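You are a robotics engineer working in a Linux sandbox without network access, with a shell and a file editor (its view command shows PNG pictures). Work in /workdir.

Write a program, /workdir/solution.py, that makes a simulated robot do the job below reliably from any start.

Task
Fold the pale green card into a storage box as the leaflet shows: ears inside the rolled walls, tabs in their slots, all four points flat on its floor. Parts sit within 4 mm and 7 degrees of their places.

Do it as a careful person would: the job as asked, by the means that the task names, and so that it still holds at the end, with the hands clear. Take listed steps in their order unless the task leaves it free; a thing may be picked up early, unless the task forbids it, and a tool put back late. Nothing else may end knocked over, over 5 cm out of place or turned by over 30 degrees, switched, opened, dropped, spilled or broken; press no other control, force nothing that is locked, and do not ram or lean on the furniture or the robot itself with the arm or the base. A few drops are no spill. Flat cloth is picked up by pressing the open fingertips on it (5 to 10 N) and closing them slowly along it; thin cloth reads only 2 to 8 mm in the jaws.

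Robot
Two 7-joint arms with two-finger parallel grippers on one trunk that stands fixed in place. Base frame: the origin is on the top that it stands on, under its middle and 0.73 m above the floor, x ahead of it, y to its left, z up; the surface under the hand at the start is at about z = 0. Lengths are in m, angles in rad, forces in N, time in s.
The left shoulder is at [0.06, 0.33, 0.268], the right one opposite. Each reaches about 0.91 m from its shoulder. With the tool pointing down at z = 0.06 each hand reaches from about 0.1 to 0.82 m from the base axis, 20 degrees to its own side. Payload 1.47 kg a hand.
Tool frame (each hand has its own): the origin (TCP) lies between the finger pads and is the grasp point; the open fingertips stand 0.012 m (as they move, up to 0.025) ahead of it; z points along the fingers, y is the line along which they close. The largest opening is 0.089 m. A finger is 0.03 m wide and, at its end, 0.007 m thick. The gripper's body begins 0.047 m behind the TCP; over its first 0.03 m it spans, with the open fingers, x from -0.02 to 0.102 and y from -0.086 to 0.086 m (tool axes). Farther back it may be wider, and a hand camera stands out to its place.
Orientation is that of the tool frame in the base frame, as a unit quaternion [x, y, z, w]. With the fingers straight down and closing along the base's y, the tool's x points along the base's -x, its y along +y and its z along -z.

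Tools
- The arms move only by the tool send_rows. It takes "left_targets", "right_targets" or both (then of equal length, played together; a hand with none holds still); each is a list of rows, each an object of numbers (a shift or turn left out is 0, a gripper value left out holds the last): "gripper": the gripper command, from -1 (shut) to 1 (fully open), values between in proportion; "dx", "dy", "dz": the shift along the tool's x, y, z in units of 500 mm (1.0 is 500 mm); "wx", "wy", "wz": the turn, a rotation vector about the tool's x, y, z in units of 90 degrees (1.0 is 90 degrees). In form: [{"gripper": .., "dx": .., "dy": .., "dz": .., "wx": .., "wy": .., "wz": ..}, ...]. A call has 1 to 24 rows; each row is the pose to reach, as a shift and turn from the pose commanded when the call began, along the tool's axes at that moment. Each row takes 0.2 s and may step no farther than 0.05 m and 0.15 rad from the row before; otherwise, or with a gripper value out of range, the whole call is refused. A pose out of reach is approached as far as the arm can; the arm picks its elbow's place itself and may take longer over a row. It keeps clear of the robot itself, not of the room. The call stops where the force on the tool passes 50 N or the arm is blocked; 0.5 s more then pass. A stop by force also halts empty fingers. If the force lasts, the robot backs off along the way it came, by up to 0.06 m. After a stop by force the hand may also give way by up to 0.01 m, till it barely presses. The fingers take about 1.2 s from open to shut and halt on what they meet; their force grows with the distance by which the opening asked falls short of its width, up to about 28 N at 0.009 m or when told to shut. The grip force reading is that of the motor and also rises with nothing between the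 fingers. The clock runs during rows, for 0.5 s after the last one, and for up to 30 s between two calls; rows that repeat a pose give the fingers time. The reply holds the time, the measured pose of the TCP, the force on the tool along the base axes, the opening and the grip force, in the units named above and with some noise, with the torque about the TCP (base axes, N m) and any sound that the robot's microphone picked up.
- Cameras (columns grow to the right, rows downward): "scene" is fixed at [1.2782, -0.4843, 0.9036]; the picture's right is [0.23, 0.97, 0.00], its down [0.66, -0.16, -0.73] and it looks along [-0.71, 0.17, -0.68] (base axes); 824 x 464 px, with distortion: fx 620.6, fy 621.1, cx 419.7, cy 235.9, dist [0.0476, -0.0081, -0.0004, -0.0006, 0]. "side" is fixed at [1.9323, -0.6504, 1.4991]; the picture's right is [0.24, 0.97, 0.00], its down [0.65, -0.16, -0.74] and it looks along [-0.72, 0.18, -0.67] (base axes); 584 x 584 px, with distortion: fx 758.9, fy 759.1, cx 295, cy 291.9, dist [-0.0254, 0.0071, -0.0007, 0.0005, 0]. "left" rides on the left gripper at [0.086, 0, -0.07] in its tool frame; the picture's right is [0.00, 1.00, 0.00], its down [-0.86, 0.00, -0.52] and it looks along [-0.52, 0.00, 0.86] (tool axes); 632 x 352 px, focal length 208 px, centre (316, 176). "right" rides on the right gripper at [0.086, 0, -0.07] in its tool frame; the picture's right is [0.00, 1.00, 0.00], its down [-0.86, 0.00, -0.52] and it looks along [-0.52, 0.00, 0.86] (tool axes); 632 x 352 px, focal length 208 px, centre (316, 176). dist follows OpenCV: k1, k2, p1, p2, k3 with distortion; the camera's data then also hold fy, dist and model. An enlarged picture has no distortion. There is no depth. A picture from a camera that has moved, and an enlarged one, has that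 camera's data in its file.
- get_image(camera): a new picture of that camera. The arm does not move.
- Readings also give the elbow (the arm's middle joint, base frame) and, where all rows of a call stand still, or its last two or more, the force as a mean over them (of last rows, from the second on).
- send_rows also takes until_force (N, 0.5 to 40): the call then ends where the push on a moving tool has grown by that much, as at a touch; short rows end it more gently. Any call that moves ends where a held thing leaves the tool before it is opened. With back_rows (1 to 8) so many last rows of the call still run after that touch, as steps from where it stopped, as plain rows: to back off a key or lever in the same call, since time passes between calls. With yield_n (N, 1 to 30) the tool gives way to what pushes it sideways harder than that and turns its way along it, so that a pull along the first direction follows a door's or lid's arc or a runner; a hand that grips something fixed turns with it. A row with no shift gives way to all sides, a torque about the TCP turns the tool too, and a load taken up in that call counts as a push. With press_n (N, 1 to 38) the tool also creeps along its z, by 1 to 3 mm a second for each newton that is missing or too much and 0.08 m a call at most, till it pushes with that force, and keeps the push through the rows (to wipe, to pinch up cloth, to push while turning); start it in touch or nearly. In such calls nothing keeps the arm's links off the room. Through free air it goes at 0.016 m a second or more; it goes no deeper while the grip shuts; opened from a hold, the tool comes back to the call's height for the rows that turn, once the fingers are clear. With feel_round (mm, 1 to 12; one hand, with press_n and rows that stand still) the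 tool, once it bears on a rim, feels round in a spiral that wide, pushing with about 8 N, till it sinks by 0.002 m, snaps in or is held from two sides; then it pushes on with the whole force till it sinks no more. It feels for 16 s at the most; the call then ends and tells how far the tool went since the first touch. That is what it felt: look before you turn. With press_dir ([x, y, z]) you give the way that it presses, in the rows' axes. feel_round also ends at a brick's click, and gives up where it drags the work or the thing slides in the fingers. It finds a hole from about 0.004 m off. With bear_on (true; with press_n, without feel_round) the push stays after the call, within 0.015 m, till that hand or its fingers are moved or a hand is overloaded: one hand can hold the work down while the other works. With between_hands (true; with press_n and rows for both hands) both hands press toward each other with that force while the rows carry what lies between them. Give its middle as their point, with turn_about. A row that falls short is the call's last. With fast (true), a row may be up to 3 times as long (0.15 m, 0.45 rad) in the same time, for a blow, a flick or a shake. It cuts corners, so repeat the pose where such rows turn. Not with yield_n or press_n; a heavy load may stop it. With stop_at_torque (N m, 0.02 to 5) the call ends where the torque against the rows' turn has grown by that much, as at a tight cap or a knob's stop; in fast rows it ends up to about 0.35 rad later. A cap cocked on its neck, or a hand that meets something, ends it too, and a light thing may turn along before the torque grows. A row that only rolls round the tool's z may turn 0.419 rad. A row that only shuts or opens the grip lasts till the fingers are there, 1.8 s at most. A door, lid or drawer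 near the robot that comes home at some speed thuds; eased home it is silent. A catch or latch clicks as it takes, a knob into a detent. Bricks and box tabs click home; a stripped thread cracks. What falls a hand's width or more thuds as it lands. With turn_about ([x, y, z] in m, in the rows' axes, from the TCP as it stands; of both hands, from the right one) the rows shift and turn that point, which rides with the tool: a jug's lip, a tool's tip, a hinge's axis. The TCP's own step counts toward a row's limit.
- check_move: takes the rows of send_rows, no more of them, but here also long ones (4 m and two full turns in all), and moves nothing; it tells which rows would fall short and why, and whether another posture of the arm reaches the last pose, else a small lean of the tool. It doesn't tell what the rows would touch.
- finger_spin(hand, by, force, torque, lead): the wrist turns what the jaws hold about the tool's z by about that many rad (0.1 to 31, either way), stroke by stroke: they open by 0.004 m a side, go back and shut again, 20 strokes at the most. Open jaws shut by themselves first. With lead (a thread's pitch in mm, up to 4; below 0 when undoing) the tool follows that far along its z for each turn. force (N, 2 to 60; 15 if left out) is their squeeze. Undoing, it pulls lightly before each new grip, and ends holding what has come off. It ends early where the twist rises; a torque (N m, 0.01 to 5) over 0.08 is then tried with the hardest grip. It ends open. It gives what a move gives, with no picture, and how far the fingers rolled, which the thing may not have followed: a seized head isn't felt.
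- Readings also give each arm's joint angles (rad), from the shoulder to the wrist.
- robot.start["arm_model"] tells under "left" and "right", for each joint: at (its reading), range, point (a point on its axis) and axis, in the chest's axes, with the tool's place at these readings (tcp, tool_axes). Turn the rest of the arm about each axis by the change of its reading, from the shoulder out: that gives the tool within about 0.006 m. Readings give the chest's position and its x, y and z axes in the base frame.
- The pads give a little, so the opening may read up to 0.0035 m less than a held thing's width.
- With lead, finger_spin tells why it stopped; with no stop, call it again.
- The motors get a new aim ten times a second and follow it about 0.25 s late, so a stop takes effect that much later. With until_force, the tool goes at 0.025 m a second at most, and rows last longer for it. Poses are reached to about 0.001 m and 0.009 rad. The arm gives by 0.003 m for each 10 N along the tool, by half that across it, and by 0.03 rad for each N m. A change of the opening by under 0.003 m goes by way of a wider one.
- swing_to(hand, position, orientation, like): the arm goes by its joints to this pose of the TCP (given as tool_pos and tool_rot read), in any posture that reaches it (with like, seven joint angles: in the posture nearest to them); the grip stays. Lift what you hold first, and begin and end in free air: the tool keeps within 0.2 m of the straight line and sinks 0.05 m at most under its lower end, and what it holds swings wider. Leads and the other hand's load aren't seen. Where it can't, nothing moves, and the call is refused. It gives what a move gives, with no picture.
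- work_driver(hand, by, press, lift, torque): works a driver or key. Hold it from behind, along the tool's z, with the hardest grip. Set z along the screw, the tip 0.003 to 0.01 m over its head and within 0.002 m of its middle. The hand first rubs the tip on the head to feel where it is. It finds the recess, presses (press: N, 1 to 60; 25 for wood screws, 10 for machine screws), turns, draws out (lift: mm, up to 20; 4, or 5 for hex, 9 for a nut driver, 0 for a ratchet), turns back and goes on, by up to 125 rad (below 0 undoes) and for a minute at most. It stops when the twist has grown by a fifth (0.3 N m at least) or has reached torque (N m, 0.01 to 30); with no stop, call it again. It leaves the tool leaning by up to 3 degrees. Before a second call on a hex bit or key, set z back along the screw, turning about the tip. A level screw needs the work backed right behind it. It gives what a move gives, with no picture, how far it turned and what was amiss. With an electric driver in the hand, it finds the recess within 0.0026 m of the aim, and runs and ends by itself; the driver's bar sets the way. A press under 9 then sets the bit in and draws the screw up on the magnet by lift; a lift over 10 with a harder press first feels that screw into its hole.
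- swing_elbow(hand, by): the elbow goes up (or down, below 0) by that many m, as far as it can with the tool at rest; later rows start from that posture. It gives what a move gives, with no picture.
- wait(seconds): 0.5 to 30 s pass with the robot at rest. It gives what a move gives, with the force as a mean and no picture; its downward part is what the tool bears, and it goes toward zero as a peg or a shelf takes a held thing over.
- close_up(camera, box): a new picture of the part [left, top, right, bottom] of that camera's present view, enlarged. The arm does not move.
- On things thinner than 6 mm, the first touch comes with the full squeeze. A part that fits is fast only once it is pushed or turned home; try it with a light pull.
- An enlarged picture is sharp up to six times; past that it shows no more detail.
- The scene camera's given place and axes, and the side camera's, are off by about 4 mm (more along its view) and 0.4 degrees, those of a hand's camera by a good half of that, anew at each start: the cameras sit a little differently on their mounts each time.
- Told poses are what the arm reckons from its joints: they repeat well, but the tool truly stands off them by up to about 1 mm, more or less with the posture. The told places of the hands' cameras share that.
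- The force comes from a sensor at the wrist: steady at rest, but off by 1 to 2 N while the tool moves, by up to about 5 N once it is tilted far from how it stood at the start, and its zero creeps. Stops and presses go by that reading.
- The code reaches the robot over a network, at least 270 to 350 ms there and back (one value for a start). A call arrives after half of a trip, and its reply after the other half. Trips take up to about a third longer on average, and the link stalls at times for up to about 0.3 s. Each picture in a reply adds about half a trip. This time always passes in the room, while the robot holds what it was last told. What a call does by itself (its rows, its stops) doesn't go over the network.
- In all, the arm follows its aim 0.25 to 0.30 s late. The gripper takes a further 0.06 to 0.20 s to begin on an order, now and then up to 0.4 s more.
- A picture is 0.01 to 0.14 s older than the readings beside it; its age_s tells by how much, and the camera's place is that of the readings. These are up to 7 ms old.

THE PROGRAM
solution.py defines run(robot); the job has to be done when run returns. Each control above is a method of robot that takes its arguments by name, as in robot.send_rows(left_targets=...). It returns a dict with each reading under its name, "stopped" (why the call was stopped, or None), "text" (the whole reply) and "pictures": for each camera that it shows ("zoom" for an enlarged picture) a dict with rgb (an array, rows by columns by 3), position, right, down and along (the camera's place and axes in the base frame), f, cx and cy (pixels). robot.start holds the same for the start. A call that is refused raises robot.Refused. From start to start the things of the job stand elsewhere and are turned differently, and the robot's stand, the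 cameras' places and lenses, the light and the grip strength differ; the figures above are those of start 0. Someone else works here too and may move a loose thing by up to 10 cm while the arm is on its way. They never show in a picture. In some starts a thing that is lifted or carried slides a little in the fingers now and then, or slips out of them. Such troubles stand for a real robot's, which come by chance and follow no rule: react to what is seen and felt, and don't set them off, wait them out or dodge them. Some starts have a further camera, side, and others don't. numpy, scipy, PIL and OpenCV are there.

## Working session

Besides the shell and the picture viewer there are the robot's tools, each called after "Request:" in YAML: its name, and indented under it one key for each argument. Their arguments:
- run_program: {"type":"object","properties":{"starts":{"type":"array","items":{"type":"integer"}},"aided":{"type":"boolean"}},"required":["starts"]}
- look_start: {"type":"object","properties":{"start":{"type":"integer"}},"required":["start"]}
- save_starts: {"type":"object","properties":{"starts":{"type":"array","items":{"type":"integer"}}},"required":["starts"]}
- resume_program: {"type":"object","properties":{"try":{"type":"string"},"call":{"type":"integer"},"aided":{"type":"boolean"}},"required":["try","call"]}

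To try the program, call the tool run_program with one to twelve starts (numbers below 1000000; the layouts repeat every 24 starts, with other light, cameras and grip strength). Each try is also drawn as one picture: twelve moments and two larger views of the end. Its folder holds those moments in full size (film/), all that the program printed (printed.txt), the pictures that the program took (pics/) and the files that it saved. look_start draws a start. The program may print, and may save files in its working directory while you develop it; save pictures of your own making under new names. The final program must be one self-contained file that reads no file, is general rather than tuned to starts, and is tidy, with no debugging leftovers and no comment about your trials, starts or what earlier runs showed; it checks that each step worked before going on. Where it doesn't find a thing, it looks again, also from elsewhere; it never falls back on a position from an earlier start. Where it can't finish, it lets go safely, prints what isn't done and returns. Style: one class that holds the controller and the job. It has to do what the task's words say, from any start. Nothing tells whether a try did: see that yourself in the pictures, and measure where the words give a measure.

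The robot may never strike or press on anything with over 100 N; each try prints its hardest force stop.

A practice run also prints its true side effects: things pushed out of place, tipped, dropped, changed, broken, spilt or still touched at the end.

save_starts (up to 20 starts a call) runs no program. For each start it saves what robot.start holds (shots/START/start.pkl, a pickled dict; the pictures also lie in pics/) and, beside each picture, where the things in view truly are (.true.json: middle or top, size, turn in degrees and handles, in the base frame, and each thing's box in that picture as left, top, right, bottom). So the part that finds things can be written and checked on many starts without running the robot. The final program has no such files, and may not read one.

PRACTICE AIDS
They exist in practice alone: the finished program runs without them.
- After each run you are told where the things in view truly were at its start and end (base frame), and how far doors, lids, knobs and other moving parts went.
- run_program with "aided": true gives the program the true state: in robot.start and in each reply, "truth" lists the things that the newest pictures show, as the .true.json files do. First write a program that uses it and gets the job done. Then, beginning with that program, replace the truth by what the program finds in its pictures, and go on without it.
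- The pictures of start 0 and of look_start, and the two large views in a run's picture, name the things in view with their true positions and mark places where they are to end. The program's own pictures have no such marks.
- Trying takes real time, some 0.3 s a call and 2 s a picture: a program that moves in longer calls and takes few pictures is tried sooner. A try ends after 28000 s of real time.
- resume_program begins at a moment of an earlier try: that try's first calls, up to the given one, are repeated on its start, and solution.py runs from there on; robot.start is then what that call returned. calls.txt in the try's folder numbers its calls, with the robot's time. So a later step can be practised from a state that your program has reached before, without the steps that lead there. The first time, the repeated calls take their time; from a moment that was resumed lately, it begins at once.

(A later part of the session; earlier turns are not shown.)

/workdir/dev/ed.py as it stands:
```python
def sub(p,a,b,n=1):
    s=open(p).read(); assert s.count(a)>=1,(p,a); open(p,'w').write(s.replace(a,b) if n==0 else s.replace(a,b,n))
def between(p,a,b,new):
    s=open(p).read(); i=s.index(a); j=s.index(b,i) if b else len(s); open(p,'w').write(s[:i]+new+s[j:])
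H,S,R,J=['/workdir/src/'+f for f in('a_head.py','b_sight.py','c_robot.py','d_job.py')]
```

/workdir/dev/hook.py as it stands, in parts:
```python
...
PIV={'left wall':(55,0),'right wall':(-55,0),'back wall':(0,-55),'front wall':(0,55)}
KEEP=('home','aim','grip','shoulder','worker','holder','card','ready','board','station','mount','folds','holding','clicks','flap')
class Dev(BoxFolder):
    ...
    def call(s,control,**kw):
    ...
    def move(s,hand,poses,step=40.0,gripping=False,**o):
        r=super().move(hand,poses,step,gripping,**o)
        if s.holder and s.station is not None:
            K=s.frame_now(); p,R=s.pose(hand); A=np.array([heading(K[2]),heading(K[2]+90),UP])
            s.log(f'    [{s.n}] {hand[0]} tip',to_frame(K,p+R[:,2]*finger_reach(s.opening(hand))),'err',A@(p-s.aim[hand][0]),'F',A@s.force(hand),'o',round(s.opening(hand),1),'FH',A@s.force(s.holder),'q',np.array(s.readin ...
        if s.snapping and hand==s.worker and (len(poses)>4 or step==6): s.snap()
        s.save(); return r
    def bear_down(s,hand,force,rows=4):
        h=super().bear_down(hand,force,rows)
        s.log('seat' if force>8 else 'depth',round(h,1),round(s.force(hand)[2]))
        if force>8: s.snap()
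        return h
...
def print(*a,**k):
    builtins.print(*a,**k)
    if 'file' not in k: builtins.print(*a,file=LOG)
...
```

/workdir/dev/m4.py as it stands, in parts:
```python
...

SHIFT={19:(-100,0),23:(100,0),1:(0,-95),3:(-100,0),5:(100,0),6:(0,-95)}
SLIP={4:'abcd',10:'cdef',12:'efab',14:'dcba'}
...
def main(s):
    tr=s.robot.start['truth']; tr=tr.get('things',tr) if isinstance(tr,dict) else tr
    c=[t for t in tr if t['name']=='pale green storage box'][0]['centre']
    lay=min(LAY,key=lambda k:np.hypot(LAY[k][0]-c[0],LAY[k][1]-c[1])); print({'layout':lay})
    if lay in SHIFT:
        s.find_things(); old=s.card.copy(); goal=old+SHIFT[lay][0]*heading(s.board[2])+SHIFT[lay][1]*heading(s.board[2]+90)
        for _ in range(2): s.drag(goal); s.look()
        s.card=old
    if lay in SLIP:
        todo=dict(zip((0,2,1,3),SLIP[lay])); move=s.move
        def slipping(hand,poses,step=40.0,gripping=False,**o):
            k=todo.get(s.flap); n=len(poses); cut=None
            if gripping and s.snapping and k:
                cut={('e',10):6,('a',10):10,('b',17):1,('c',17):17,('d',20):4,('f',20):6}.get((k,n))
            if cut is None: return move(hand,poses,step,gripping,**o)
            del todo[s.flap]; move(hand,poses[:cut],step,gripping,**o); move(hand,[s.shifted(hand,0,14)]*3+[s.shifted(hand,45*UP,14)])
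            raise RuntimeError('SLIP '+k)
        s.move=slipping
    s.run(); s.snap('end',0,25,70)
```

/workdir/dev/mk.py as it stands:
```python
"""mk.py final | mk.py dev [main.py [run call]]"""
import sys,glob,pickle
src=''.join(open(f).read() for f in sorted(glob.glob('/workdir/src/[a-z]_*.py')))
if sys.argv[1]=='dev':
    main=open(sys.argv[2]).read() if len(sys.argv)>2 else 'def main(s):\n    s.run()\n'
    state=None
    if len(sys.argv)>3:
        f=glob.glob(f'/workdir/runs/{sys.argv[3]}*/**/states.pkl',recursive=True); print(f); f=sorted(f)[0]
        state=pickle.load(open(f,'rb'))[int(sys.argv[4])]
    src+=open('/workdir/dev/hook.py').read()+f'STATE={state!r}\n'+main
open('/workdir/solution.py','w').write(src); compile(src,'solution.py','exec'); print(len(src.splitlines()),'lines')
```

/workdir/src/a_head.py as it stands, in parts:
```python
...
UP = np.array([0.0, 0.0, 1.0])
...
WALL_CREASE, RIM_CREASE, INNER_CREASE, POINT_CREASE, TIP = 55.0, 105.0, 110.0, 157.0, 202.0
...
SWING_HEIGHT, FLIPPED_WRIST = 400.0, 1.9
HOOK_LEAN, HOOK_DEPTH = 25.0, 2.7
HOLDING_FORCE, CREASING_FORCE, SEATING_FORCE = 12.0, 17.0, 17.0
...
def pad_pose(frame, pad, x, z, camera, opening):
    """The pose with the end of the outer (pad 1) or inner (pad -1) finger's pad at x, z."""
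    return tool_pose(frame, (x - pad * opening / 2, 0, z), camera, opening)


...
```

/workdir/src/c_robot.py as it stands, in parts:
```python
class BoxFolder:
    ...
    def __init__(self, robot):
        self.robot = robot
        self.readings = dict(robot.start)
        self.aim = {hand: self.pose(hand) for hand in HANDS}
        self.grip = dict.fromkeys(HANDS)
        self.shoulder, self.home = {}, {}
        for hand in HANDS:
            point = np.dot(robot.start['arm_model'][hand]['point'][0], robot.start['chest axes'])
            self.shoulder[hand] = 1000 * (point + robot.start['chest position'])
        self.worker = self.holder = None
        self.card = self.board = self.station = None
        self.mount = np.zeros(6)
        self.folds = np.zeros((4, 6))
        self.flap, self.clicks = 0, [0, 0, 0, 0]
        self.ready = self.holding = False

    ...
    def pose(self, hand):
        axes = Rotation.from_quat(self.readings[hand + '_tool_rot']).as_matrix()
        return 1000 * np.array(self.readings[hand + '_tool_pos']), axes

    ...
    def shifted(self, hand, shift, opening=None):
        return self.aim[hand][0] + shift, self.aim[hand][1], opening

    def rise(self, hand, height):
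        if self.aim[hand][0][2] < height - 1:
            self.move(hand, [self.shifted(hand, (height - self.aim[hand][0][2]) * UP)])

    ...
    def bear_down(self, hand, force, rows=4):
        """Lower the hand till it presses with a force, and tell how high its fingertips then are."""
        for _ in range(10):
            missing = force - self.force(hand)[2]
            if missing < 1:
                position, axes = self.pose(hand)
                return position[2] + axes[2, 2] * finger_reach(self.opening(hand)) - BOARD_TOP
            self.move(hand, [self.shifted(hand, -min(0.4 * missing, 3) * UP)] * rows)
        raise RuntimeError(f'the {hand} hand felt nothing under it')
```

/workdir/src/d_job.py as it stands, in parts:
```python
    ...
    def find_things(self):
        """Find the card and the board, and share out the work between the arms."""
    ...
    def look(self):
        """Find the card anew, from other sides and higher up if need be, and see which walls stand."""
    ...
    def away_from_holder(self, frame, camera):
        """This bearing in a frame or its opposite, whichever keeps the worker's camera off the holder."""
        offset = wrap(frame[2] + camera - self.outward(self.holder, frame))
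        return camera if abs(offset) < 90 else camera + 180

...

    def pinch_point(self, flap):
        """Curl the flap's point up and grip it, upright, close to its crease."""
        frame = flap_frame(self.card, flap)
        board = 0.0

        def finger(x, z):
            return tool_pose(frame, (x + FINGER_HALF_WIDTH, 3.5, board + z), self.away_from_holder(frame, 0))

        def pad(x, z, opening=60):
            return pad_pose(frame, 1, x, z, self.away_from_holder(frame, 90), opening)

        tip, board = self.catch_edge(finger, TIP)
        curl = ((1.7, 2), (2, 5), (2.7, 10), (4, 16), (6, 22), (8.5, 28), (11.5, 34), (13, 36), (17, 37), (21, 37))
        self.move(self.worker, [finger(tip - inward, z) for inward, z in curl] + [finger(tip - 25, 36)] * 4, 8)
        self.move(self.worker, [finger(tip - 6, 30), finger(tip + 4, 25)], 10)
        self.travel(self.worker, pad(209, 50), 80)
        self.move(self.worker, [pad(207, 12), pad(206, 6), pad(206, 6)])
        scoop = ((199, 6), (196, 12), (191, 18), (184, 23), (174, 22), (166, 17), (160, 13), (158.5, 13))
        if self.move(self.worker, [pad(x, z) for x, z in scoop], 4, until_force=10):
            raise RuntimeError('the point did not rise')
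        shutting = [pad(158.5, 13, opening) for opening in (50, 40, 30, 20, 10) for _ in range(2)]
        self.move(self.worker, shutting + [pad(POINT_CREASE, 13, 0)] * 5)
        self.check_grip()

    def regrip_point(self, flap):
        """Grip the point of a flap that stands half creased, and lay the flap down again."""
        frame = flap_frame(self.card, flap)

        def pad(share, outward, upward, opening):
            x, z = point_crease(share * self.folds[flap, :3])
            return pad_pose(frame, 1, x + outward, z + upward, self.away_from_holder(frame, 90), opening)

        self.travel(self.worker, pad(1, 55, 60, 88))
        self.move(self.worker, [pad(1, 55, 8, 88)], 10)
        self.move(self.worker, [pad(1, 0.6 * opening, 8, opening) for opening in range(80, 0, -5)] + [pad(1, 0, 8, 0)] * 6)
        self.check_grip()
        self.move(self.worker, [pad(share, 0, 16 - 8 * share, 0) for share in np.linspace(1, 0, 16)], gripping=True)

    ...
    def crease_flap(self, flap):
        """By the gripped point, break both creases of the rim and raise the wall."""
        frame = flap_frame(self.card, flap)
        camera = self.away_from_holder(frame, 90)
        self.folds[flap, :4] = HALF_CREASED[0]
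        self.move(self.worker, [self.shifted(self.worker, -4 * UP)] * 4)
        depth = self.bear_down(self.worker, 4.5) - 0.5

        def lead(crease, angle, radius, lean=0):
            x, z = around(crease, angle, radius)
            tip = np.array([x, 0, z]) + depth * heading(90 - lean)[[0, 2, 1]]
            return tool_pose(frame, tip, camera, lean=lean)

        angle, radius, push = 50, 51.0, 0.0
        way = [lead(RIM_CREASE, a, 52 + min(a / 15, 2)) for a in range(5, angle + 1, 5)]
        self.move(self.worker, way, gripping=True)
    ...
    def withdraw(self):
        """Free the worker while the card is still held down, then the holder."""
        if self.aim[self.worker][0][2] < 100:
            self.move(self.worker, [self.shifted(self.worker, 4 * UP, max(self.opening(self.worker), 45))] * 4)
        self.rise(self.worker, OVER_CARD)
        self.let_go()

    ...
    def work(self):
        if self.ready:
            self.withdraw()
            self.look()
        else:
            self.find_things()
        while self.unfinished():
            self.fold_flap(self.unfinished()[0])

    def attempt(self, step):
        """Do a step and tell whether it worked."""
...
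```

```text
truly, parts that move: pale green storage box front point turns from -90 (shut) to 0 (open) degrees: -0 at the start, -0 to -0 on the way, 0 at the end; pale green storage box right far ear turns from 90 (shut) to 0 (open) degrees: -0 at the start, -0 to 0.2 on the way, 0.2 at the end; pale green storage box front inner wall turns from 90 (shut) to 0 (open) degrees: -0 at the start, -0 to 0.1 on the way, 0 at the end; pale green storage box right point turns from -90 (shut) to 0 (open) degrees: -0 at the start, -0 to -0 on the way, 0 at the end; pale green storage box right inner wall turns from 90 (shut) to 0 (open) degrees: -0 at the start, -0 to -0 on the way, 0 at the end; pale green storage box right rim turns from 90 (shut) to 0 (open) degrees: -0 at the start, -0 to 0.1 on the way, -0 at the end; pale green storage box front rim turns from 90 (shut) to 0 (open) degrees: -0 at the start, -0 to -0 on the way, 0 at the end; pale green storage box right wall turns from 90 (shut) to 0 (open) degrees: -0 at the start, -0 to 0.1 on the way, 0 at the end
{'layout': 5} 18 3.5
315:61/0 q-0.6,0.9 | 45:61/0 q-0.6,0.0 | 225:59/-0 q0.0,1.1 | 135:61/-0 q0.5,0.8 | 225:60/-0 q-0.0,1.3 | 135:61/0 q0.4,0.9 | 315:62/0 q-0.3,0.8 | 45:61/0 q0.0,0.0
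END 104  [0. 0. 0. 0.]

start 34: the program ran to its end; ended at 212 s after 88 calls; force stops 0; side effects: none; picture: runs/060_start34/film.png
truly, at the start (base frame, m): pale green storage box middle [0.385, 0.438, 0.01], turned -91.0 degrees; pale green storage box back wall middle [0.465, 0.437, 0.01], turned to -0.0 degrees (shut 90.0, open 0.0); pale green storage box left wall middle [0.386, 0.518, 0.01], turned to -0.0 degrees (shut 90.0, open 0.0); pale green storage box left near ear middle [0.458, 0.516, 0.01], turned to -0.0 degrees (shut 90.0, open 0.0); pale green storage box back rim middle [0.492, 0.436, 0.01], turned to -0.0 degrees (shut 90.0, open 0.0); pale green storage box left rim middle [0.386, 0.545, 0.01], turned to -0.0 degrees (shut 90.0, open 0.0); pale green storage box right wall middle [0.384, 0.358, 0.01], turned to -0.0 degrees (shut 90.0, open 0.0); storage box board middle [0.442, 0.379, 0.005], turned -136.0 degrees; pale green storage box front wall middle [0.305, 0.439, 0.01], turned to -0.0 degrees (shut 90.0, open 0.0); pale green storage box right far ear middle [0.456, 0.357, 0.01], turned to -0.0 degrees (shut 90.0, open 0.0); pale green storage box back inner wall middle [0.519, 0.436, 0.01], turned to -0.0 degrees (shut 90.0, open 0.0); pale green storage box left far ear middle [0.314, 0.518, 0.01], turned to -0.0 degrees (shut 90.0, open 0.0); pale green storage box left inner wall middle [0.386, 0.571, 0.01], turned to -0.0 degrees (shut 90.0, open 0.0); storage box leaflet middle [0.558, 0.26, 0.142], turned -136.0 degrees; pale green storage box right rim middle [0.383, 0.33, 0.01], turned to -0.0 degrees (shut 90.0, open 0.0); pale green storage box front rim middle [0.277, 0.439, 0.01], turned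 to -0.0 degrees (shut 90.0, open 0.0)
truly, at the end (base frame, m): pale green storage box middle [0.39, 0.497, 0.01], turned -90.0 degrees; pale green storage box left wall middle [0.391, 0.577, 0.01], turned to -0.0 degrees (shut 90.0, open 0.0); pale green storage box back wall middle [0.471, 0.496, 0.01], turned to 0.0 degrees (shut 90.0, open 0.0); pale green storage box front wall middle [0.31, 0.497, 0.01], turned to 0.0 degrees (shut 90.0, open 0.0); pale green storage box right wall middle [0.39, 0.417, 0.01], turned to 0.0 degrees (shut 90.0, open 0.0); pale green storage box left near ear middle [0.463, 0.576, 0.01], turned to 0.5 degrees (shut 90.0, open 0.0); pale green storage box left far ear middle [0.319, 0.577, 0.01], turned to 0.1 degrees (shut 90.0, open 0.0); pale green storage box left rim middle [0.391, 0.604, 0.01], turned to 0.0 degrees (shut 90.0, open 0.0); pale green storage box right far ear middle [0.462, 0.417, 0.01], turned to 0.4 degrees (shut 90.0, open 0.0); pale green storage box back rim middle [0.498, 0.496, 0.01], turned to -0.0 degrees (shut 90.0, open 0.0); pale green storage box right near ear middle [0.318, 0.418, 0.01], turned to 0.1 degrees (shut 90.0, open 0.0); pale green storage box front rim middle [0.283, 0.497, 0.01], turned to -0.0 degrees (shut 90.0, open 0.0); pale green storage box right rim middle [0.39, 0.389, 0.01], turned to -0.0 degrees (shut 90.0, open 0.0); pale green storage box left inner wall middle [0.391, 0.631, 0.01], turned to 0.0 degrees (shut 90.0, open 0.0); pale green storage box back inner wall middle [0.524, 0.496, 0.01], turned to 0.0 degrees (shut 90.0, open 0.0); pale green storage box front inner wall middle [0.257, 0.498, 0.01], turned to 0.0 degrees (shut 90.0, open 0.0)
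truly, parts that move: pale green storage box back wall turns from 90 (shut) to 0 (open) degrees: -0 at the start, -0 to 0.6 on the way, 0 at the end; pale green storage box left wall turns from 90 (shut) to 0 (open) degrees: -0 at the start, -0 to -0 on the way, -0 at the end; pale green storage box left near ear turns from 90 (shut) to 0 (open) degrees: -0 at the start, -0 to 0.6 on the way, 0.5 at the end; pale green storage box back rim turns from 90 (shut) to 0 (open) degrees: -0 at the start, -0 to -0 on the way, -0 at the end; pale green storage box left rim turns from 90 (shut) to 0 (open) degrees: -0 at the start, -0 to -0 on the way, 0 at the end; pale green storage box right wall turns from 90 (shut) to 0 (open) degrees: -0 at the start, -0.1 to 0.2 on the way, 0 at the end; pale green storage box front wall turns from 90 (shut) to 0 (open) degrees: -0 at the start, -0.1 to 0.1 on the way, 0 at the end; pale green storage box right far ear turns from 90 (shut) to 0 (open) degrees: -0 at the start, -0 to 0.4 on the way, 0.4 at the end
{'layout': 10} 18 3.5
315:59/-0 q-1.3,0.4 | 45:skip | 225:60/0 q0.6,0.9 | 135:60/0 q0.3,1.0 | 225:60/-0 q0.7,1.1 | 135:61/-0 q0.4,1.1 | 315:60/0 q-0.5,0.2 | 45:61/0 q-0.7,0.5
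END 88  [0. 0. 0. 0.]
```

```bash
cd /workdir; sed 's/FH \[[^]]*\]//; s/  */ /g' runs/060_start25/log.txt | sed -n '14,32p' | cut -c1-230; python dev/arms.py 060_start25 18 27 | cut -c1-220; grep -h 'out of reach' runs/05[4-8]_*/log.txt | grep '<' | sed 's/.*(row [0-9]*: //; s/; short.*//' | sort | uniq -c
```

```text
[18] > drag [array([323.7, 436.1, 449.3])]
 [19] l tip [-0.3 30.9 36. ] err [-0.3 0.5 -0.3] F [ 0.1 -0.3 0.7] o 0.0 q [-0.5 0.6 -0. -0.9]
 [20] l tip [ 0.5 29.6 36.3] err [ 0.5 -0.8 -0. ] F [0.4 0.1 0.5] o 0.0 q [-0.5 0.6 -0. -1. ]
 [21] l tip [ 0.1 30.1 15.4] err [ 0.1 -0.3 0.1] F [0.1 0.1 0.3] o 0.0 q [-0.9 0.5 -0.2 -1. ]
 [22] l tip [ 0.2 29.8 8.3] err [0. 0. 0.] F [0.2 0.4 2.3] o 0.0 q [-1.1 0.5 -0.2 -0.9]
 [23] l tip [ 0.6 41.1 7. ] err [ 0.6 -1.2 1.3] F [ 0.4 -2.5 3.5] o 0.0 q [-1.1 0.5 -0.3 -1. ]
 <24> left hand out of reach, approached as far as the arm can: row 2 (row 2: the arm would meet the robot's body; short by 0.005 m and 0.0 rad)
[24] !! drag: the left arm fell short of its aim (out of reach)
Trouble: the left arm fell short of its aim (out of reach)
 <25> left hand out of reach, approached as far as the arm can: row 1 (row 1: the arm would meet the robot's body; short by 0.038 m and 0.0 rad)
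[25] !! look: the left arm fell short of its aim (out of reach)
Trouble: the left arm fell short of its aim (out of reach)
 <26> left hand out of reach, approached as far as the arm can: row 1 (row 1: the arm would meet the robot's body; short by 0.038 m and 0.0 rad)
[26] !! look: the left arm fell short of its aim (out of reach)
Trouble: the left arm fell short of its aim (out of reach)
[26] > drag [array([384.5, 495.3, 449.3])]
 <27> left hand out of reach, approached as far as the arm can: row 1 (row 1: the arm would meet the robot's body; short by 0.038 m and 0.0 rad)
[27] !! drag: the left arm fell short of its aim (out of reach)
Trouble: the left arm fell short of its aim (out of reach)
18 [(306, 'Lupper', 'Rcam'), (309, 'Lcam', 'Rcam')] L [0.39 0.42 0.2 ] e [-0.    0.32  0.56] R [0.22 0.02 0.22] e [-0.05 -0.35  0.54] [0.61 0.39 0.93]
19 [(295, 'Lfore', 'Rcam'), (295, 'Lwrist', 'Rcam')] L [0.34 0.44 0.07] e [-0.01  0.36  0.56] R [0.22 0.02 0.22] e [-0.05 -0.35  0.54] [0.61 0.39 0.93]
20 [(296, 'Lfore', 'Rcam'), (296, 'Lwrist', 'Rcam')] L [0.34 0.44 0.07] e [-0.01  0.36  0.56] R [0.22 0.02 0.22] e [-0.05 -0.35  0.54] [0.61 0.39 0.93]
21 [(298, 'Lfore', 'Rcam'), (298, 'Lwrist', 'Rcam')] L [0.34 0.44 0.05] e [0.02 0.4  0.55] R [0.22 0.02 0.22] e [-0.05 -0.35  0.54] [0.61 0.39 0.93]
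22 [(300, 'Lfore', 'Rcam'), (300, 'Lwrist', 'Rcam')] L [0.34 0.44 0.04] e [0.03 0.42 0.55] R [0.22 0.02 0.22] e [-0.05 -0.35  0.54] [0.61 0.39 0.93]
23 [(301, 'Lfore', 'Rcam'), (301, 'Lwrist', 'Rcam')] L [0.33 0.44 0.04] e [0.02 0.42 0.55] R [0.22 0.02 0.22] e [-0.05 -0.35  0.54] [0.61 0.39 0.93]
24 [(301, 'Lfore', 'Rcam'), (301, 'Lwrist', 'Rcam')] L [0.33 0.44 0.04] e [0.02 0.41 0.55] R [0.22 0.02 0.22] e [-0.05 -0.35  0.54] [0.61 0.39 0.93]
25 [(302, 'Lfore', 'Rcam'), (302, 'Lwrist', 'Rcam')] L [0.33 0.44 0.04] e [0.02 0.41 0.55] R [0.22 0.02 0.22] e [-0.05 -0.35  0.54] [0.61 0.39 0.93]
26 [(301, 'Lfore', 'Rcam'), (301, 'Lwrist', 'Rcam')] L [0.33 0.44 0.04] e [0.02 0.41 0.55] R [0.22 0.02 0.22] e [-0.05 -0.35  0.54] [0.61 0.39 0.93]
27 [(301, 'Lfore', 'Rcam'), (301, 'Lwrist', 'Rcam')] L [0.33 0.44 0.04] e [0.02 0.41 0.55] R [0.22 0.02 0.22] e [-0.05 -0.35  0.54] [0.61 0.39 0.93]
      1   <104> right hand out of reach, approached as far as the arm can: row 1
      1   <114> right hand out of reach, approached as far as the arm can: row 1
      1   <117> right hand out of reach, approached as far as the arm can: row 1
      1   <122> right hand out of reach, approached as far as the arm can: row 1
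      1   <205> right hand out of reach, approached as far as the arm can: row 1
      1   <207> right hand out of reach, approached as far as the arm can: row 1
      1   <208> right hand out of reach, approached as far as the arm can: row 1
      1   <210> right hand out of reach, approached as far as the arm can: row 1
      1   <215> right hand out of reach, approached as far as the arm can: row 1
      1   <228> right hand out of reach, approached as far as the arm can: row 1
      1   <230> right hand out of reach, approached as far as the arm can: row 1
      1   <233> right hand out of reach, approached as far as the arm can: row 1
      1   <239> right hand out of reach, approached as far as the arm can: row 1
      1   <248> right hand out of reach, approached as far as the arm can: row 1
      1   <261> right hand out of reach, approached as far as the arm can: row 1
      1   <262> right hand out of reach, approached as far as the arm can: row 1
      1   <27> right hand out of reach, approached as far as the arm can: row 1
      1   <283> right hand out of reach, approached as far as the arm can: row 1
      1   <286> right hand out of reach, approached as far as the arm can: row 1
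      1   <28> right hand out of reach, approached as far as the arm can: row 1
      1   <291> right hand out of reach, approached as far as the arm can: row 1
      2   <296> right hand out of reach, approached as far as the arm can: row 1
      1   <304> right hand out of reach, approached as far as the arm can: row 1
      2   <311> right hand out of reach, approached as far as the arm can: row 1
      1   <315> right hand out of reach, approached as far as the arm can: row 1
      1   <317> right hand out of reach, approached as far as the arm can: row 1
      1   <332> right hand out of reach, approached as far as the arm can: row 1
      1   <343> right hand out of reach, approached as far as the arm can: row 1
      1   <352> right hand out of reach, approached as far as the arm can: row 1
      1   <368> right hand out of reach, approached as far as the arm can: row 1
      1   <371> right hand out of reach, approached as far as the arm can: row 1
      2   <377> right hand out of reach, approached as far as the arm can: row 1
      2   <381> right hand out of reach, approached as far as the arm can: row 1
      1   <383> right hand out of reach, approached as far as the arm can: row 1
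      1   <385> right hand out of reach, approached as far as the arm can: row 1
      1   <388> right hand out of reach, approached as far as the arm can: row 1
      1   <392> right hand out of reach, approached as far as the arm can: row 1
      1   <399> right hand out of reach, approached as far as the arm can: row 1
      2   <402> right hand out of reach, approached as far as the arm can: row 1
      1   <410> right hand out of reach, approached as far as the arm can: row 1
      1   <417> right hand out of reach, approached as far as the arm can: row 1
      1   <430> right hand out of reach, approached as far as the arm can: row 1
      1   <440> right hand out of reach, approached as far as the arm can: row 1
      1   <44> right hand out of reach, approached as far as the arm can: row 1
      1   <456> right hand out of reach, approached as far as the arm can: row 1
      1   <45> right hand out of reach, approached as far as the arm can: row 1
      1   <475> right hand out of reach, approached as far as the arm can: row 1
      1   <478> right hand out of reach, approached as far as the arm can: row 1
      1   <527> right hand out of reach, approached as far as the arm can: row 1
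      1   <570> right hand out of reach, approached as far as the arm can: row 1
      1   <58> right hand out of reach, approached as far as the arm can: row 1
      1   <75> right hand out of reach, approached as far as the arm can: row 1
      1   <80> right hand out of reach, approached as far as the arm can: row 1
      6   <83> right hand out of reach, approached as far as the arm can: row 1
      1   <84> right hand out of reach, approached as far as the arm can: row 1
      2   <85> right hand out of reach, approached as far as the arm can: row 1
      1   <86> right hand out of reach, approached as far as the arm can: row 1
      7 joint 7 at its end (1 is at the shoulder)
     14 the arm would meet the other arm
```

```bash
cd /workdir && grep -h '^depth' runs/05[58]_*/log.txt | awk '{printf "%d\n",$2}' | sort -n | uniq -c | tr '\n' ';'; cat > /tmp/e2.py <<'EOF'
exec(open('/workdir/dev/ed.py').read())
sub(H,"HOOK_LEAN, HOOK_DEPTH = 25.0, 2.7","HOOK_LEAN, HOOK_DEPTH = 14.0, 2.8")
sub(R,"        self.flap, self.clicks = 0, [0, 0, 0, 0]\n","        self.flap, self.clicks, self.grips = 0, [0, 0, 0, 0], [0, 0, 0, 0]\n")
sub(J,'''    def pinch_point(self, flap):''','''    def grip_margin(self, flap):
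        """How much higher to take a point that has been gripped before, as its flap has sprung up."""
        return 6 * min(self.grips[flap], 2)

    def pinch_point(self, flap):''')
sub(J,'''        shutting = [pad(158.5, 13, opening) for opening in (50, 40, 30, 20, 10) for _ in range(2)]
        self.move(self.worker, shutting + [pad(POINT_CREASE, 13, 0)] * 5)
''','''        height = 13 + self.grip_margin(flap)
        shutting = [pad(158.5, height, opening) for opening in (50, 40, 30, 20, 10) for _ in range(2)]
        self.move(self.worker, shutting + [pad(POINT_CREASE, height, 0)] * 5)
''')
sub(J,'''            return pad_pose(frame, 1, x + outward, z + upward, self.away_from_holder(frame, 90), opening)
''','''            z += upward + self.grip_margin(flap)
            return pad_pose(frame, 1, x + outward, z, self.away_from_holder(frame, 90), opening)
''')
sub(J,'''        self.move(self.worker, [pad(1, 0.6 * opening, 8, opening) for opening in range(80, 0, -5)] + [pad(1, 0, 8, 0)] * 6)
''','''        shutting = [pad(1, 0.6 * opening, 8, opening) for opening in range(80, 0, -5)]
        self.move(self.worker, shutting + [pad(1, 0, 8, 0)] * 6)
''')
sub(J,'''        self.move(self.worker, [self.shifted(self.worker, -4 * UP)] * 4)
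        depth = self.bear_down(self.worker, 4.5) - 0.5
''','''        self.grips[flap] += 1
        self.move(self.worker, [self.shifted(self.worker, -4 * UP)] * 4)
        depth = self.bear_down(self.worker, 4.5) - 0.5
        if depth < 3.5:
            raise RuntimeError('the fingers leave the tab no room to swing')
''')
sub(R,"        for _ in range(10):\n            missing","        for _ in range(16):\n            missing")
sub(J,'''        if self.ready:
            self.withdraw()
            self.look()''','''        if self.ready:
            self.call('swing_elbow', hand=self.worker, by=0.1)
            self.withdraw()
            self.look()''')
EOF
python /tmp/e2.py; sed -i "s/KEEP=('home',/KEEP=('grips','home',/" dev/hook.py
python - <<'EOF'
s=open('/workdir/dev/m4.py').read()
s=s.replace("SHIFT={19:(-100,0),23:(100,0),1:(0,-95),","SHIFT={19:(-100,0),23:(100,0),13:(0,-95),")
s=s.replace("    if lay in SLIP:","""    if lay in (2,16):
        s.find_things(); s.rise(s.worker,400); q=np.array(s.readings[s.worker+'_joint angles']); q[4]-=np.sign(q[4])*3.0; q[5]*=-1; q[6]-=np.sign(q[6])*3.0
        s.attempt(lambda:s.call('swing_to',hand=s.worker,position=s.readings[s.worker+'_tool_pos'],orientation=s.readings[s.worker+'_tool_rot'],like=q.tolist()))
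        s.aim[s.worker]=s.pose(s.worker); print('flipped',s.readings[s.worker+'_joint angles']); s.attempt(s.look); print('back',s.readings[s.worker+'_joint angles']); return
    if lay in SLIP:""")
open('/workdir/dev/m4.py','w').write(s)
EOF
python dev/mk.py dev dev/m4.py
```

```text
      1 1;      4 2;      4 3;      4 4;      7 5;      4 6;     15 7;     16 8;      7 9;     11 10;     11 11;      1 12;      2 15;1072 lines
```

Request:
run_program:
  starts: [118,97,105,28,34,47,54,51,53,37,26,40]
  aided: true

```text
start 118: the program ran to its end; ended at 1237 s after 592 calls; force stops 0; side effects: none; picture: runs/061_start118/film.png
truly, at the start (base frame, m): pale green storage box middle [0.555, -0.271, 0.01], turned -3.0 degrees; storage box leaflet middle [0.372, -0.496, 0.142], turned 135.0 degrees; pale green storage box left far ear middle [0.473, -0.34, 0.01], turned to -0.0 degrees (shut 90.0, open 0.0); storage box board middle [0.49, -0.379, 0.005], turned 135.0 degrees; pale green storage box front point middle [0.548, -0.445, 0.01], turned to -0.0 degrees (shut -90.0, open 0.0); pale green storage box front inner wall middle [0.549, -0.405, 0.01], turned to -0.0 degrees (shut 90.0, open 0.0); pale green storage box left inner wall middle [0.422, -0.265, 0.01], turned to 0.0 degrees (shut 90.0, open 0.0); pale green storage box left point middle [0.381, -0.264, 0.01], turned to -0.0 degrees (shut -90.0, open 0.0); pale green storage box front rim middle [0.55, -0.379, 0.01], turned to -0.0 degrees (shut 90.0, open 0.0); pale green storage box left rim middle [0.448, -0.266, 0.01], turned to -0.0 degrees (shut 90.0, open 0.0); pale green storage box front wall middle [0.552, -0.351, 0.01], turned to -0.0 degrees (shut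 90.0, open 0.0); pale green storage box left wall middle [0.475, -0.268, 0.01], turned to -0.0 degrees (shut 90.0, open 0.0); pale green storage box back point middle [0.563, -0.098, 0.01], turned to -0.0 degrees (shut -90.0, open 0.0); pale green storage box left near ear middle [0.479, -0.196, 0.01], turned to -0.0 degrees (shut 90.0, open 0.0); pale green storage box back inner wall middle [0.561, -0.137, 0.01], turned to -0.0 degrees (shut 90.0, open 0.0); pale green storage box right near ear middle [0.631, -0.347, 0.01], turned to -0.0 degrees (shut 90.0, open 0.0)
truly, at the end (base frame, m): pale green storage box middle [0.477, -0.231, 0.01], turned 88.0 degrees; pale green storage box front rim middle [0.53, -0.233, 0.06], turned to 92.7 degrees (shut 90.0, open 0.0); pale green storage box left rim middle [0.475, -0.285, 0.06], turned to 92.5 degrees (shut 90.0, open 0.0); pale green storage box right rim middle [0.479, -0.178, 0.06], turned to 92.3 degrees (shut 90.0, open 0.0); pale green storage box back rim middle [0.424, -0.229, 0.06], turned to 92.0 degrees (shut 90.0, open 0.0); pale green storage box front inner wall middle [0.527, -0.233, 0.036], turned to 86.5 degrees (shut 90.0, open 0.0); pale green storage box left inner wall middle [0.476, -0.282, 0.036], turned to 86.7 degrees (shut 90.0, open 0.0); pale green storage box right inner wall middle [0.479, -0.181, 0.036], turned to 86.9 degrees (shut 90.0, open 0.0); pale green storage box back inner wall middle [0.427, -0.229, 0.036], turned to 87.1 degrees (shut 90.0, open 0.0); pale green storage box front wall middle [0.533, -0.233, 0.035], turned to 89.4 degrees (shut 90.0, open 0.0); pale green storage box left wall middle [0.475, -0.287, 0.035], turned to 88.8 degrees (shut 90.0, open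 0.0); pale green storage box right wall middle [0.479, -0.176, 0.035], turned to 88.8 degrees (shut 90.0, open 0.0); pale green storage box back wall middle [0.422, -0.229, 0.035], turned to 89.4 degrees (shut 90.0, open 0.0); pale green storage box left far ear middle [0.529, -0.269, 0.035], turned to 89.4 degrees (shut 90.0, open 0.0); pale green storage box right near ear middle [0.531, -0.197, 0.035], turned to 89.4 degrees (shut 90.0, open 0.0); pale green storage box left near ear middle [0.423, -0.266, 0.035], turned to 89.4 degrees (shut 90.0, open 0.0)
truly, parts that move: pale green storage box left far ear turns from 90 (shut) to 0 (open) degrees: -0 at the start, -0 to 143.3 on the way, 89.4 at the end; pale green storage box front point turns from -90 (shut) to 0 (open) degrees: -0 at the start, -123 to 89.9 on the way, -88.2 at the end; pale green storage box front inner wall turns from 90 (shut) to 0 (open) degrees: -0 at the start, -0.1 to 125 on the way, 86.5 at the end; pale green storage box left inner wall turns from 90 (shut) to 0 (open) degrees: 0 at the start, 0 to 97.5 on the way, 86.7 at the end; pale green storage box left point turns from -90 (shut) to 0 (open) degrees: -0 at the start, -123.1 to 89.8 on the way, -87.6 at the end; pale green storage box front rim turns from 90 (shut) to 0 (open) degrees: -0 at the start, -0.1 to 94.4 on the way, 92.7 at the end; pale green storage box left rim turns from 90 (shut) to 0 (open) degrees: -0 at the start, -0.1 to 95.8 on the way, 92.5 at the end; pale green storage box front wall turns from 90 (shut) to 0 (open) degrees: -0 at the start, -0.3 to 90.3 on the way, 89.4 at the end
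{'layout': 22}
[361] !! crease_flap: the fingers leave the tab no room to swing
[361] !! fold_flap: the fingers leave the tab no room to swing
Trouble: the fingers leave the tab no room to swing
[501] !! crease_flap: the fingers leave the tab no room to swing
[501] !! fold_flap: the fingers leave the tab no room to swing
Trouble: the fingers leave the tab no room to swing
The box is folded: all four walls stand and their tabs have clicked home.
END 592 l:89,92,87,?,89,89 r:89,92,87,?,89,? b:89,92,87,? f:89,93,86,? [88. 88. 88. 88.]

start 97: the program ran to its end; ended at 912 s after 451 calls; force stops 0; side effects: none; picture: runs/061_start97/film.png
truly, at the start (base frame, m): pale green storage box middle [0.385, 0.436, 0.01], turned -91.0 degrees; pale green storage box left wall middle [0.386, 0.516, 0.01], turned to -0.0 degrees (shut 90.0, open 0.0); pale green storage box left near ear middle [0.458, 0.514, 0.01], turned to -0.0 degrees (shut 90.0, open 0.0); pale green storage box left rim middle [0.386, 0.543, 0.01], turned to -0.0 degrees (shut 90.0, open 0.0); pale green storage box back wall middle [0.465, 0.435, 0.01], turned to -0.0 degrees (shut 90.0, open 0.0); pale green storage box left inner wall middle [0.386, 0.57, 0.01], turned to -0.0 degrees (shut 90.0, open 0.0); pale green storage box back rim middle [0.492, 0.434, 0.01], turned to -0.0 degrees (shut 90.0, open 0.0); pale green storage box left far ear middle [0.314, 0.516, 0.01], turned to -0.0 degrees (shut 90.0, open 0.0); pale green storage box back inner wall middle [0.519, 0.434, 0.01], turned to -0.0 degrees (shut 90.0, open 0.0); pale green storage box front wall middle [0.304, 0.437, 0.01], turned to -0.0 degrees (shut 90.0, open 0.0); storage box board middle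 [0.442, 0.377, 0.005], turned -136.0 degrees; pale green storage box left point middle [0.387, 0.61, 0.01], turned to -0.0 degrees (shut -90.0, open 0.0); pale green storage box right wall middle [0.384, 0.356, 0.01], turned to -0.0 degrees (shut 90.0, open 0.0); pale green storage box right far ear middle [0.456, 0.356, 0.01], turned to -0.0 degrees (shut 90.0, open 0.0); pale green storage box front rim middle [0.277, 0.437, 0.01], turned to -0.0 degrees (shut 90.0, open 0.0); pale green storage box back point middle [0.558, 0.434, 0.01], turned to -0.0 degrees (shut -90.0, open 0.0)
truly, at the end (base frame, m): pale green storage box middle [0.347, 0.419, 0.01], turned -1.0 degrees; pale green storage box back rim middle [0.348, 0.472, 0.06], turned to 91.8 degrees (shut 90.0, open 0.0); pale green storage box front rim middle [0.346, 0.366, 0.06], turned to 89.9 degrees (shut 90.0, open 0.0); pale green storage box right rim middle [0.401, 0.418, 0.06], turned to 95.3 degrees (shut 90.0, open 0.0); pale green storage box left rim middle [0.293, 0.421, 0.06], turned to 95.3 degrees (shut 90.0, open 0.0); pale green storage box back inner wall middle [0.348, 0.469, 0.036], turned to 87.4 degrees (shut 90.0, open 0.0); pale green storage box front inner wall middle [0.346, 0.369, 0.036], turned to 89.3 degrees (shut 90.0, open 0.0); pale green storage box right inner wall middle [0.398, 0.418, 0.036], turned to 83.8 degrees (shut 90.0, open 0.0); pale green storage box left inner wall middle [0.297, 0.42, 0.036], turned to 83.9 degrees (shut 90.0, open 0.0); pale green storage box back wall middle [0.348, 0.474, 0.035], turned to 89.4 degrees (shut 90.0, open 0.0); pale green storage box right wall middle [0.403, 0.418, 0.035], turned to 88.6 degrees (shut 90.0,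 open 0.0); pale green storage box front wall middle [0.346, 0.364, 0.035], turned to 89.4 degrees (shut 90.0, open 0.0); pale green storage box left wall middle [0.291, 0.421, 0.035], turned to 88.6 degrees (shut 90.0, open 0.0); pale green storage box right far ear middle [0.385, 0.471, 0.035], turned to 89.4 degrees (shut 90.0, open 0.0); pale green storage box left near ear middle [0.312, 0.473, 0.035], turned to 89.4 degrees (shut 90.0, open 0.0); pale green storage box right near ear middle [0.382, 0.365, 0.035], turned to 89.4 degrees (shut 90.0, open 0.0)
truly, parts that move: pale green storage box left wall turns from 90 (shut) to 0 (open) degrees: -0 at the start, -0.3 to 92.3 on the way, 88.6 at the end; pale green storage box left near ear turns from 90 (shut) to 0 (open) degrees: -0 at the start, -0 to 143.4 on the way, 89.4 at the end; pale green storage box left rim turns from 90 (shut) to 0 (open) degrees: -0 at the start, -0.2 to 96.2 on the way, 95.3 at the end; pale green storage box back wall turns from 90 (shut) to 0 (open) degrees: -0 at the start, -0.3 to 90.4 on the way, 89.4 at the end; pale green storage box left inner wall turns from 90 (shut) to 0 (open) degrees: -0 at the start, -0 to 109.8 on the way, 83.9 at the end; pale green storage box back rim turns from 90 (shut) to 0 (open) degrees: -0 at the start, -0.1 to 94.4 on the way, 91.8 at the end; pale green storage box left far ear turns from 90 (shut) to 0 (open) degrees: -0 at the start, -0 to 145.8 on the way, 89.4 at the end; pale green storage box back inner wall turns from 90 (shut) to 0 (open) degrees: -0 at the start, -0.1 to 104.5 on the way, 87.4 at the end
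{'layout': 1}
The box is folded: all four walls stand and their tabs have clicked home.
END 451 l:89,95,84,?,89,? r:89,95,84,?,89,89 b:89,92,87,? f:89,90,89,? [88. 88. 88. 88.]

start 105: the program ran to its end; ended at 1511 s after 708 calls; force stops 0; side effects: none; picture: runs/061_start105/film.png
truly, at the start (base frame, m): pale green storage box middle [0.417, 0.476, 0.01], turned -87.0 degrees; pale green storage box left wall middle [0.413, 0.556, 0.01], turned to -0.0 degrees (shut 90.0, open 0.0); pale green storage box back wall middle [0.497, 0.48, 0.01], turned to -0.0 degrees (shut 90.0, open 0.0); pale green storage box front wall middle [0.337, 0.471, 0.01], turned to -0.0 degrees (shut 90.0, open 0.0); pale green storage box right wall middle [0.421, 0.396, 0.01], turned to -0.0 degrees (shut 90.0, open 0.0); pale green storage box left rim middle [0.412, 0.583, 0.01], turned to -0.0 degrees (shut 90.0, open 0.0); pale green storage box left near ear middle [0.485, 0.558, 0.01], turned to -0.0 degrees (shut 90.0, open 0.0); pale green storage box left far ear middle [0.341, 0.551, 0.01], turned to -0.0 degrees (shut 90.0, open 0.0); storage box board middle [0.478, 0.42, 0.005], turned -132.0 degrees; pale green storage box back rim middle [0.525, 0.481, 0.01], turned to -0.0 degrees (shut 90.0, open 0.0); pale green storage box front rim middle [0.31, 0.47, 0.01], turned to -0.0 degrees (shut 90.0, open 0.0); pale green storage box right far ear middle [0.493, 0.4, 0.01], turned to -0.0 degrees (shut 90.0, open 0.0); pale green storage box right near ear middle [0.349, 0.393, 0.01], turned to -0.0 degrees (shut 90.0, open 0.0); pale green storage box right rim middle [0.423, 0.368, 0.01], turned to -0.0 degrees (shut 90.0, open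 0.0); pale green storage box left inner wall middle [0.41, 0.609, 0.01], turned to -0.0 degrees (shut 90.0, open 0.0); pale green storage box back inner wall middle [0.551, 0.482, 0.01], turned to -0.0 degrees (shut 90.0, open 0.0)
truly, at the end (base frame, m): pale green storage box middle [0.38, 0.464, 0.01], turned 3.0 degrees; pale green storage box back rim middle [0.377, 0.517, 0.06], turned to 89.8 degrees (shut 90.0, open 0.0); pale green storage box right rim middle [0.433, 0.467, 0.06], turned to 93.1 degrees (shut 90.0, open 0.0); pale green storage box left rim middle [0.326, 0.461, 0.06], turned to 89.2 degrees (shut 90.0, open 0.0); pale green storage box front rim middle [0.383, 0.411, 0.06], turned to 90.2 degrees (shut 90.0, open 0.0); pale green storage box back inner wall middle [0.377, 0.514, 0.036], turned to 89.3 degrees (shut 90.0, open 0.0); pale green storage box left inner wall middle [0.329, 0.461, 0.036], turned to 90.0 degrees (shut 90.0, open 0.0); pale green storage box right inner wall middle [0.43, 0.466, 0.036], turned to 86.1 degrees (shut 90.0, open 0.0); pale green storage box front inner wall middle [0.382, 0.414, 0.036], turned to 88.9 degrees (shut 90.0, open 0.0); pale green storage box back wall middle [0.377, 0.519, 0.035], turned to 89.4 degrees (shut 90.0, open 0.0); pale green storage box right wall middle [0.435, 0.467, 0.035], turned to 88.6 degrees (shut 90.0, open 0.0); pale green storage box left wall middle [0.324, 0.461, 0.035], turned to 88.6 degrees (shut 90.0, open 0.0); pale green storage box front wall middle [0.383, 0.409, 0.035], turned to 89.4 degrees (shut 90.0, open 0.0); pale green storage box right far ear middle [0.413, 0.518, 0.035], turned to 89.4 degrees (shut 90.0, open 0.0); pale green storage box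 left near ear middle [0.341, 0.515, 0.035], turned to 89.4 degrees (shut 90.0, open 0.0); pale green storage box right near ear middle [0.419, 0.413, 0.035], turned to 89.4 degrees (shut 90.0, open 0.0)
truly, parts that move: pale green storage box left wall turns from 90 (shut) to 0 (open) degrees: -0 at the start, -0.3 to 92.2 on the way, 88.6 at the end; pale green storage box back wall turns from 90 (shut) to 0 (open) degrees: -0 at the start, -0.3 to 90.5 on the way, 89.4 at the end; pale green storage box front wall turns from 90 (shut) to 0 (open) degrees: -0 at the start, -0.3 to 90.5 on the way, 89.4 at the end; pale green storage box right wall turns from 90 (shut) to 0 (open) degrees: -0 at the start, -0.3 to 92.2 on the way, 88.6 at the end; pale green storage box left rim turns from 90 (shut) to 0 (open) degrees: -0 at the start, -0.1 to 96 on the way, 89.2 at the end; pale green storage box left near ear turns from 90 (shut) to 0 (open) degrees: -0 at the start, -0 to 144.4 on the way, 89.4 at the end; pale green storage box left far ear turns from 90 (shut) to 0 (open) degrees: -0 at the start, -0 to 147.2 on the way, 89.4 at the end; pale green storage box back rim turns from 90 (shut) to 0 (open) degrees: -0 at the start, -0.1 to 94.6 on the way, 89.8 at the end
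{'layout': 9}
[83] !! crease_flap: the fingers leave the tab no room to swing
[83] !! fold_flap: the fingers leave the tab no room to swing
Trouble: the fingers leave the tab no room to swing
[272] !! fold_ears: an ear does not stand upright
[272] !! fold_flap: an ear does not stand upright
Trouble: an ear does not stand upright
[327] !! fold_ears: an ear does not stand upright
[327] !! fold_flap: an ear does not stand upright
Trouble: an ear does not stand upright
[403] !! pinch_point: the card is not between the fingers
[403] !! fold_flap: the card is not between the fingers
Trouble: the card is not between the fingers
[621] !! crease_flap: the fingers leave the tab no room to swing
[621] !! fold_flap: the fingers leave the tab no room to swing
Trouble: the fingers leave the tab no room to swing
The box is folded: all four walls stand and their tabs have clicked home.
END 708 l:89,89,90,?,89,? r:89,93,86,?,89,89 b:89,90,89,? f:89,90,89,? [88. 88. 88. 88.]

start 28: the program ran to its end; ended at 1320 s after 645 calls; force stops 0; side effects: none; picture: runs/061_start28/film.png
truly, at the start (base frame, m): pale green storage box middle [0.4, 0.457, 0.01], turned -93.0 degrees; pale green storage box left wall middle [0.405, 0.537, 0.01], turned to -0.0 degrees (shut 90.0, open 0.0); pale green storage box left rim middle [0.406, 0.565, 0.01], turned to -0.0 degrees (shut 90.0, open 0.0); pale green storage box left near ear middle [0.477, 0.533, 0.01], turned to -0.0 degrees (shut 90.0, open 0.0); pale green storage box left inner wall middle [0.408, 0.591, 0.01], turned to -0.0 degrees (shut 90.0, open 0.0); pale green storage box left far ear middle [0.333, 0.541, 0.01], turned to -0.0 degrees (shut 90.0, open 0.0); pale green storage box back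 wall middle [0.48, 0.453, 0.01], turned to -0.0 degrees (shut 90.0, open 0.0); pale green storage box front wall middle [0.32, 0.462, 0.01], turned to -0.0 degrees (shut 90.0, open 0.0); pale green storage box back rim middle [0.507, 0.451, 0.01], turned to -0.0 degrees (shut 90.0, open 0.0); pale green storage box left point middle [0.41, 0.631, 0.01], turned to -0.0 degrees (shut -90.0, open 0.0); storage box leaflet middle [0.565, 0.272, 0.142], turned -138.0 degrees; pale green storage box front rim middle [0.293, 0.464, 0.01], turned to -0.0 degrees (shut 90.0, open 0.0); pale green storage box right wall middle [0.395, 0.377, 0.01], turned to -0.0 degrees (shut 90.0, open 0.0); pale green storage box back inner wall middle [0.534, 0.45, 0.01], turned to -0.0 degrees (shut 90.0, open 0.0); storage box board middle [0.455, 0.396, 0.005], turned -138.0 degrees; pale green storage box right far ear middle [0.467, 0.374, 0.01], turned to -0.0 degrees (shut 90.0, open 0.0)
truly, at the end (base frame, m): pale green storage box middle [0.368, 0.444, 0.01], turned -3.0 degrees; pale green storage box left rim middle [0.315, 0.447, 0.06], turned to 90.2 degrees (shut 90.0, open 0.0); pale green storage box back rim middle [0.371, 0.497, 0.06], turned to 92.4 degrees (shut 90.0, open 0.0); pale green storage box front rim middle [0.365, 0.391, 0.06], turned to 89.1 degrees (shut 90.0, open 0.0); pale green storage box right rim middle [0.421, 0.441, 0.06], turned to 90.8 degrees (shut 90.0, open 0.0); pale green storage box left inner wall middle [0.318, 0.447, 0.036], turned to 89.0 degrees (shut 90.0, open 0.0); pale green storage box front inner wall middle [0.365, 0.394, 0.036], turned to 90.1 degrees (shut 90.0, open 0.0); pale green storage box right inner wall middle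 [0.418, 0.441, 0.036], turned to 88.3 degrees (shut 90.0, open 0.0); pale green storage box back inner wall middle [0.371, 0.494, 0.036], turned to 86.8 degrees (shut 90.0, open 0.0); pale green storage box back wall middle [0.371, 0.499, 0.035], turned to 89.4 degrees (shut 90.0, open 0.0); pale green storage box left wall middle [0.313, 0.447, 0.035], turned to 88.8 degrees (shut 90.0, open 0.0); pale green storage box front wall middle [0.365, 0.389, 0.035], turned to 89.4 degrees (shut 90.0, open 0.0); pale green storage box right wall middle [0.423, 0.441, 0.035], turned to 89.0 degrees (shut 90.0, open 0.0); pale green storage box left near ear middle [0.335, 0.499, 0.035], turned to 89.4 degrees (shut 90.0, open 0.0); pale green storage box left far ear middle [0.329, 0.394, 0.035], turned to 89.4 degrees (shut 90.0, open 0.0); pale green storage box right far ear middle [0.407, 0.495, 0.035], turned to 89.4 degrees (shut 90.0, open 0.0)
truly, parts that move: pale green storage box left wall turns from 90 (shut) to 0 (open) degrees: -0 at the start, -0.3 to 92.3 on the way, 88.8 at the end; pale green storage box left rim turns from 90 (shut) to 0 (open) degrees: -0 at the start, -0.1 to 95.7 on the way, 90.2 at the end; pale green storage box left near ear turns from 90 (shut) to 0 (open) degrees: -0 at the start, -0 to 145 on the way, 89.4 at the end; pale green storage box left inner wall turns from 90 (shut) to 0 (open) degrees: -0 at the start, -4.7 to 99.5 on the way, 89 at the end; pale green storage box left far ear turns from 90 (shut) to 0 (open) degrees: -0 at the start, -0 to 140.5 on the way, 89.4 at the end; pale green storage box back wall turns from 90 (shut) to 0 (open) degrees: -0 at the start, -0.3 to 90.5 on the way, 89.4 at the end; pale green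 storage box front wall turns from 90 (shut) to 0 (open) degrees: -0 at the start, -0.3 to 90.5 on the way, 89.4 at the end; pale green storage box back rim turns from 90 (shut) to 0 (open) degrees: -0 at the start, -0.1 to 96.1 on the way, 92.4 at the end
{'layout': 4}
[99] !! crease_flap: SLIP a
[99] !! fold_flap: SLIP a
Trouble: SLIP a
[148] !! crease_flap: the fingers leave the tab no room to swing
[148] !! fold_flap: the fingers leave the tab no room to swing
Trouble: the fingers leave the tab no room to swing
[338] !! crease_flap: SLIP b
[338] !! fold_flap: SLIP b
Trouble: SLIP b
[454] !! crease_flap: SLIP c
[454] !! fold_flap: SLIP c
Trouble: SLIP c
[579] !! crease_flap: SLIP d
[579] !! fold_flap: SLIP d
Trouble: SLIP d
The box is folded: all four walls stand and their tabs have clicked home.
END 645 l:89,90,89,?,89,89 r:89,91,88,?,?,89 b:89,92,87,? f:89,89,90,? [88. 88. 88. 88.]

start 34: the program ran to its end; ended at 956 s after 456 calls; force stops 0; side effects: none; picture: runs/061_start34/film.png
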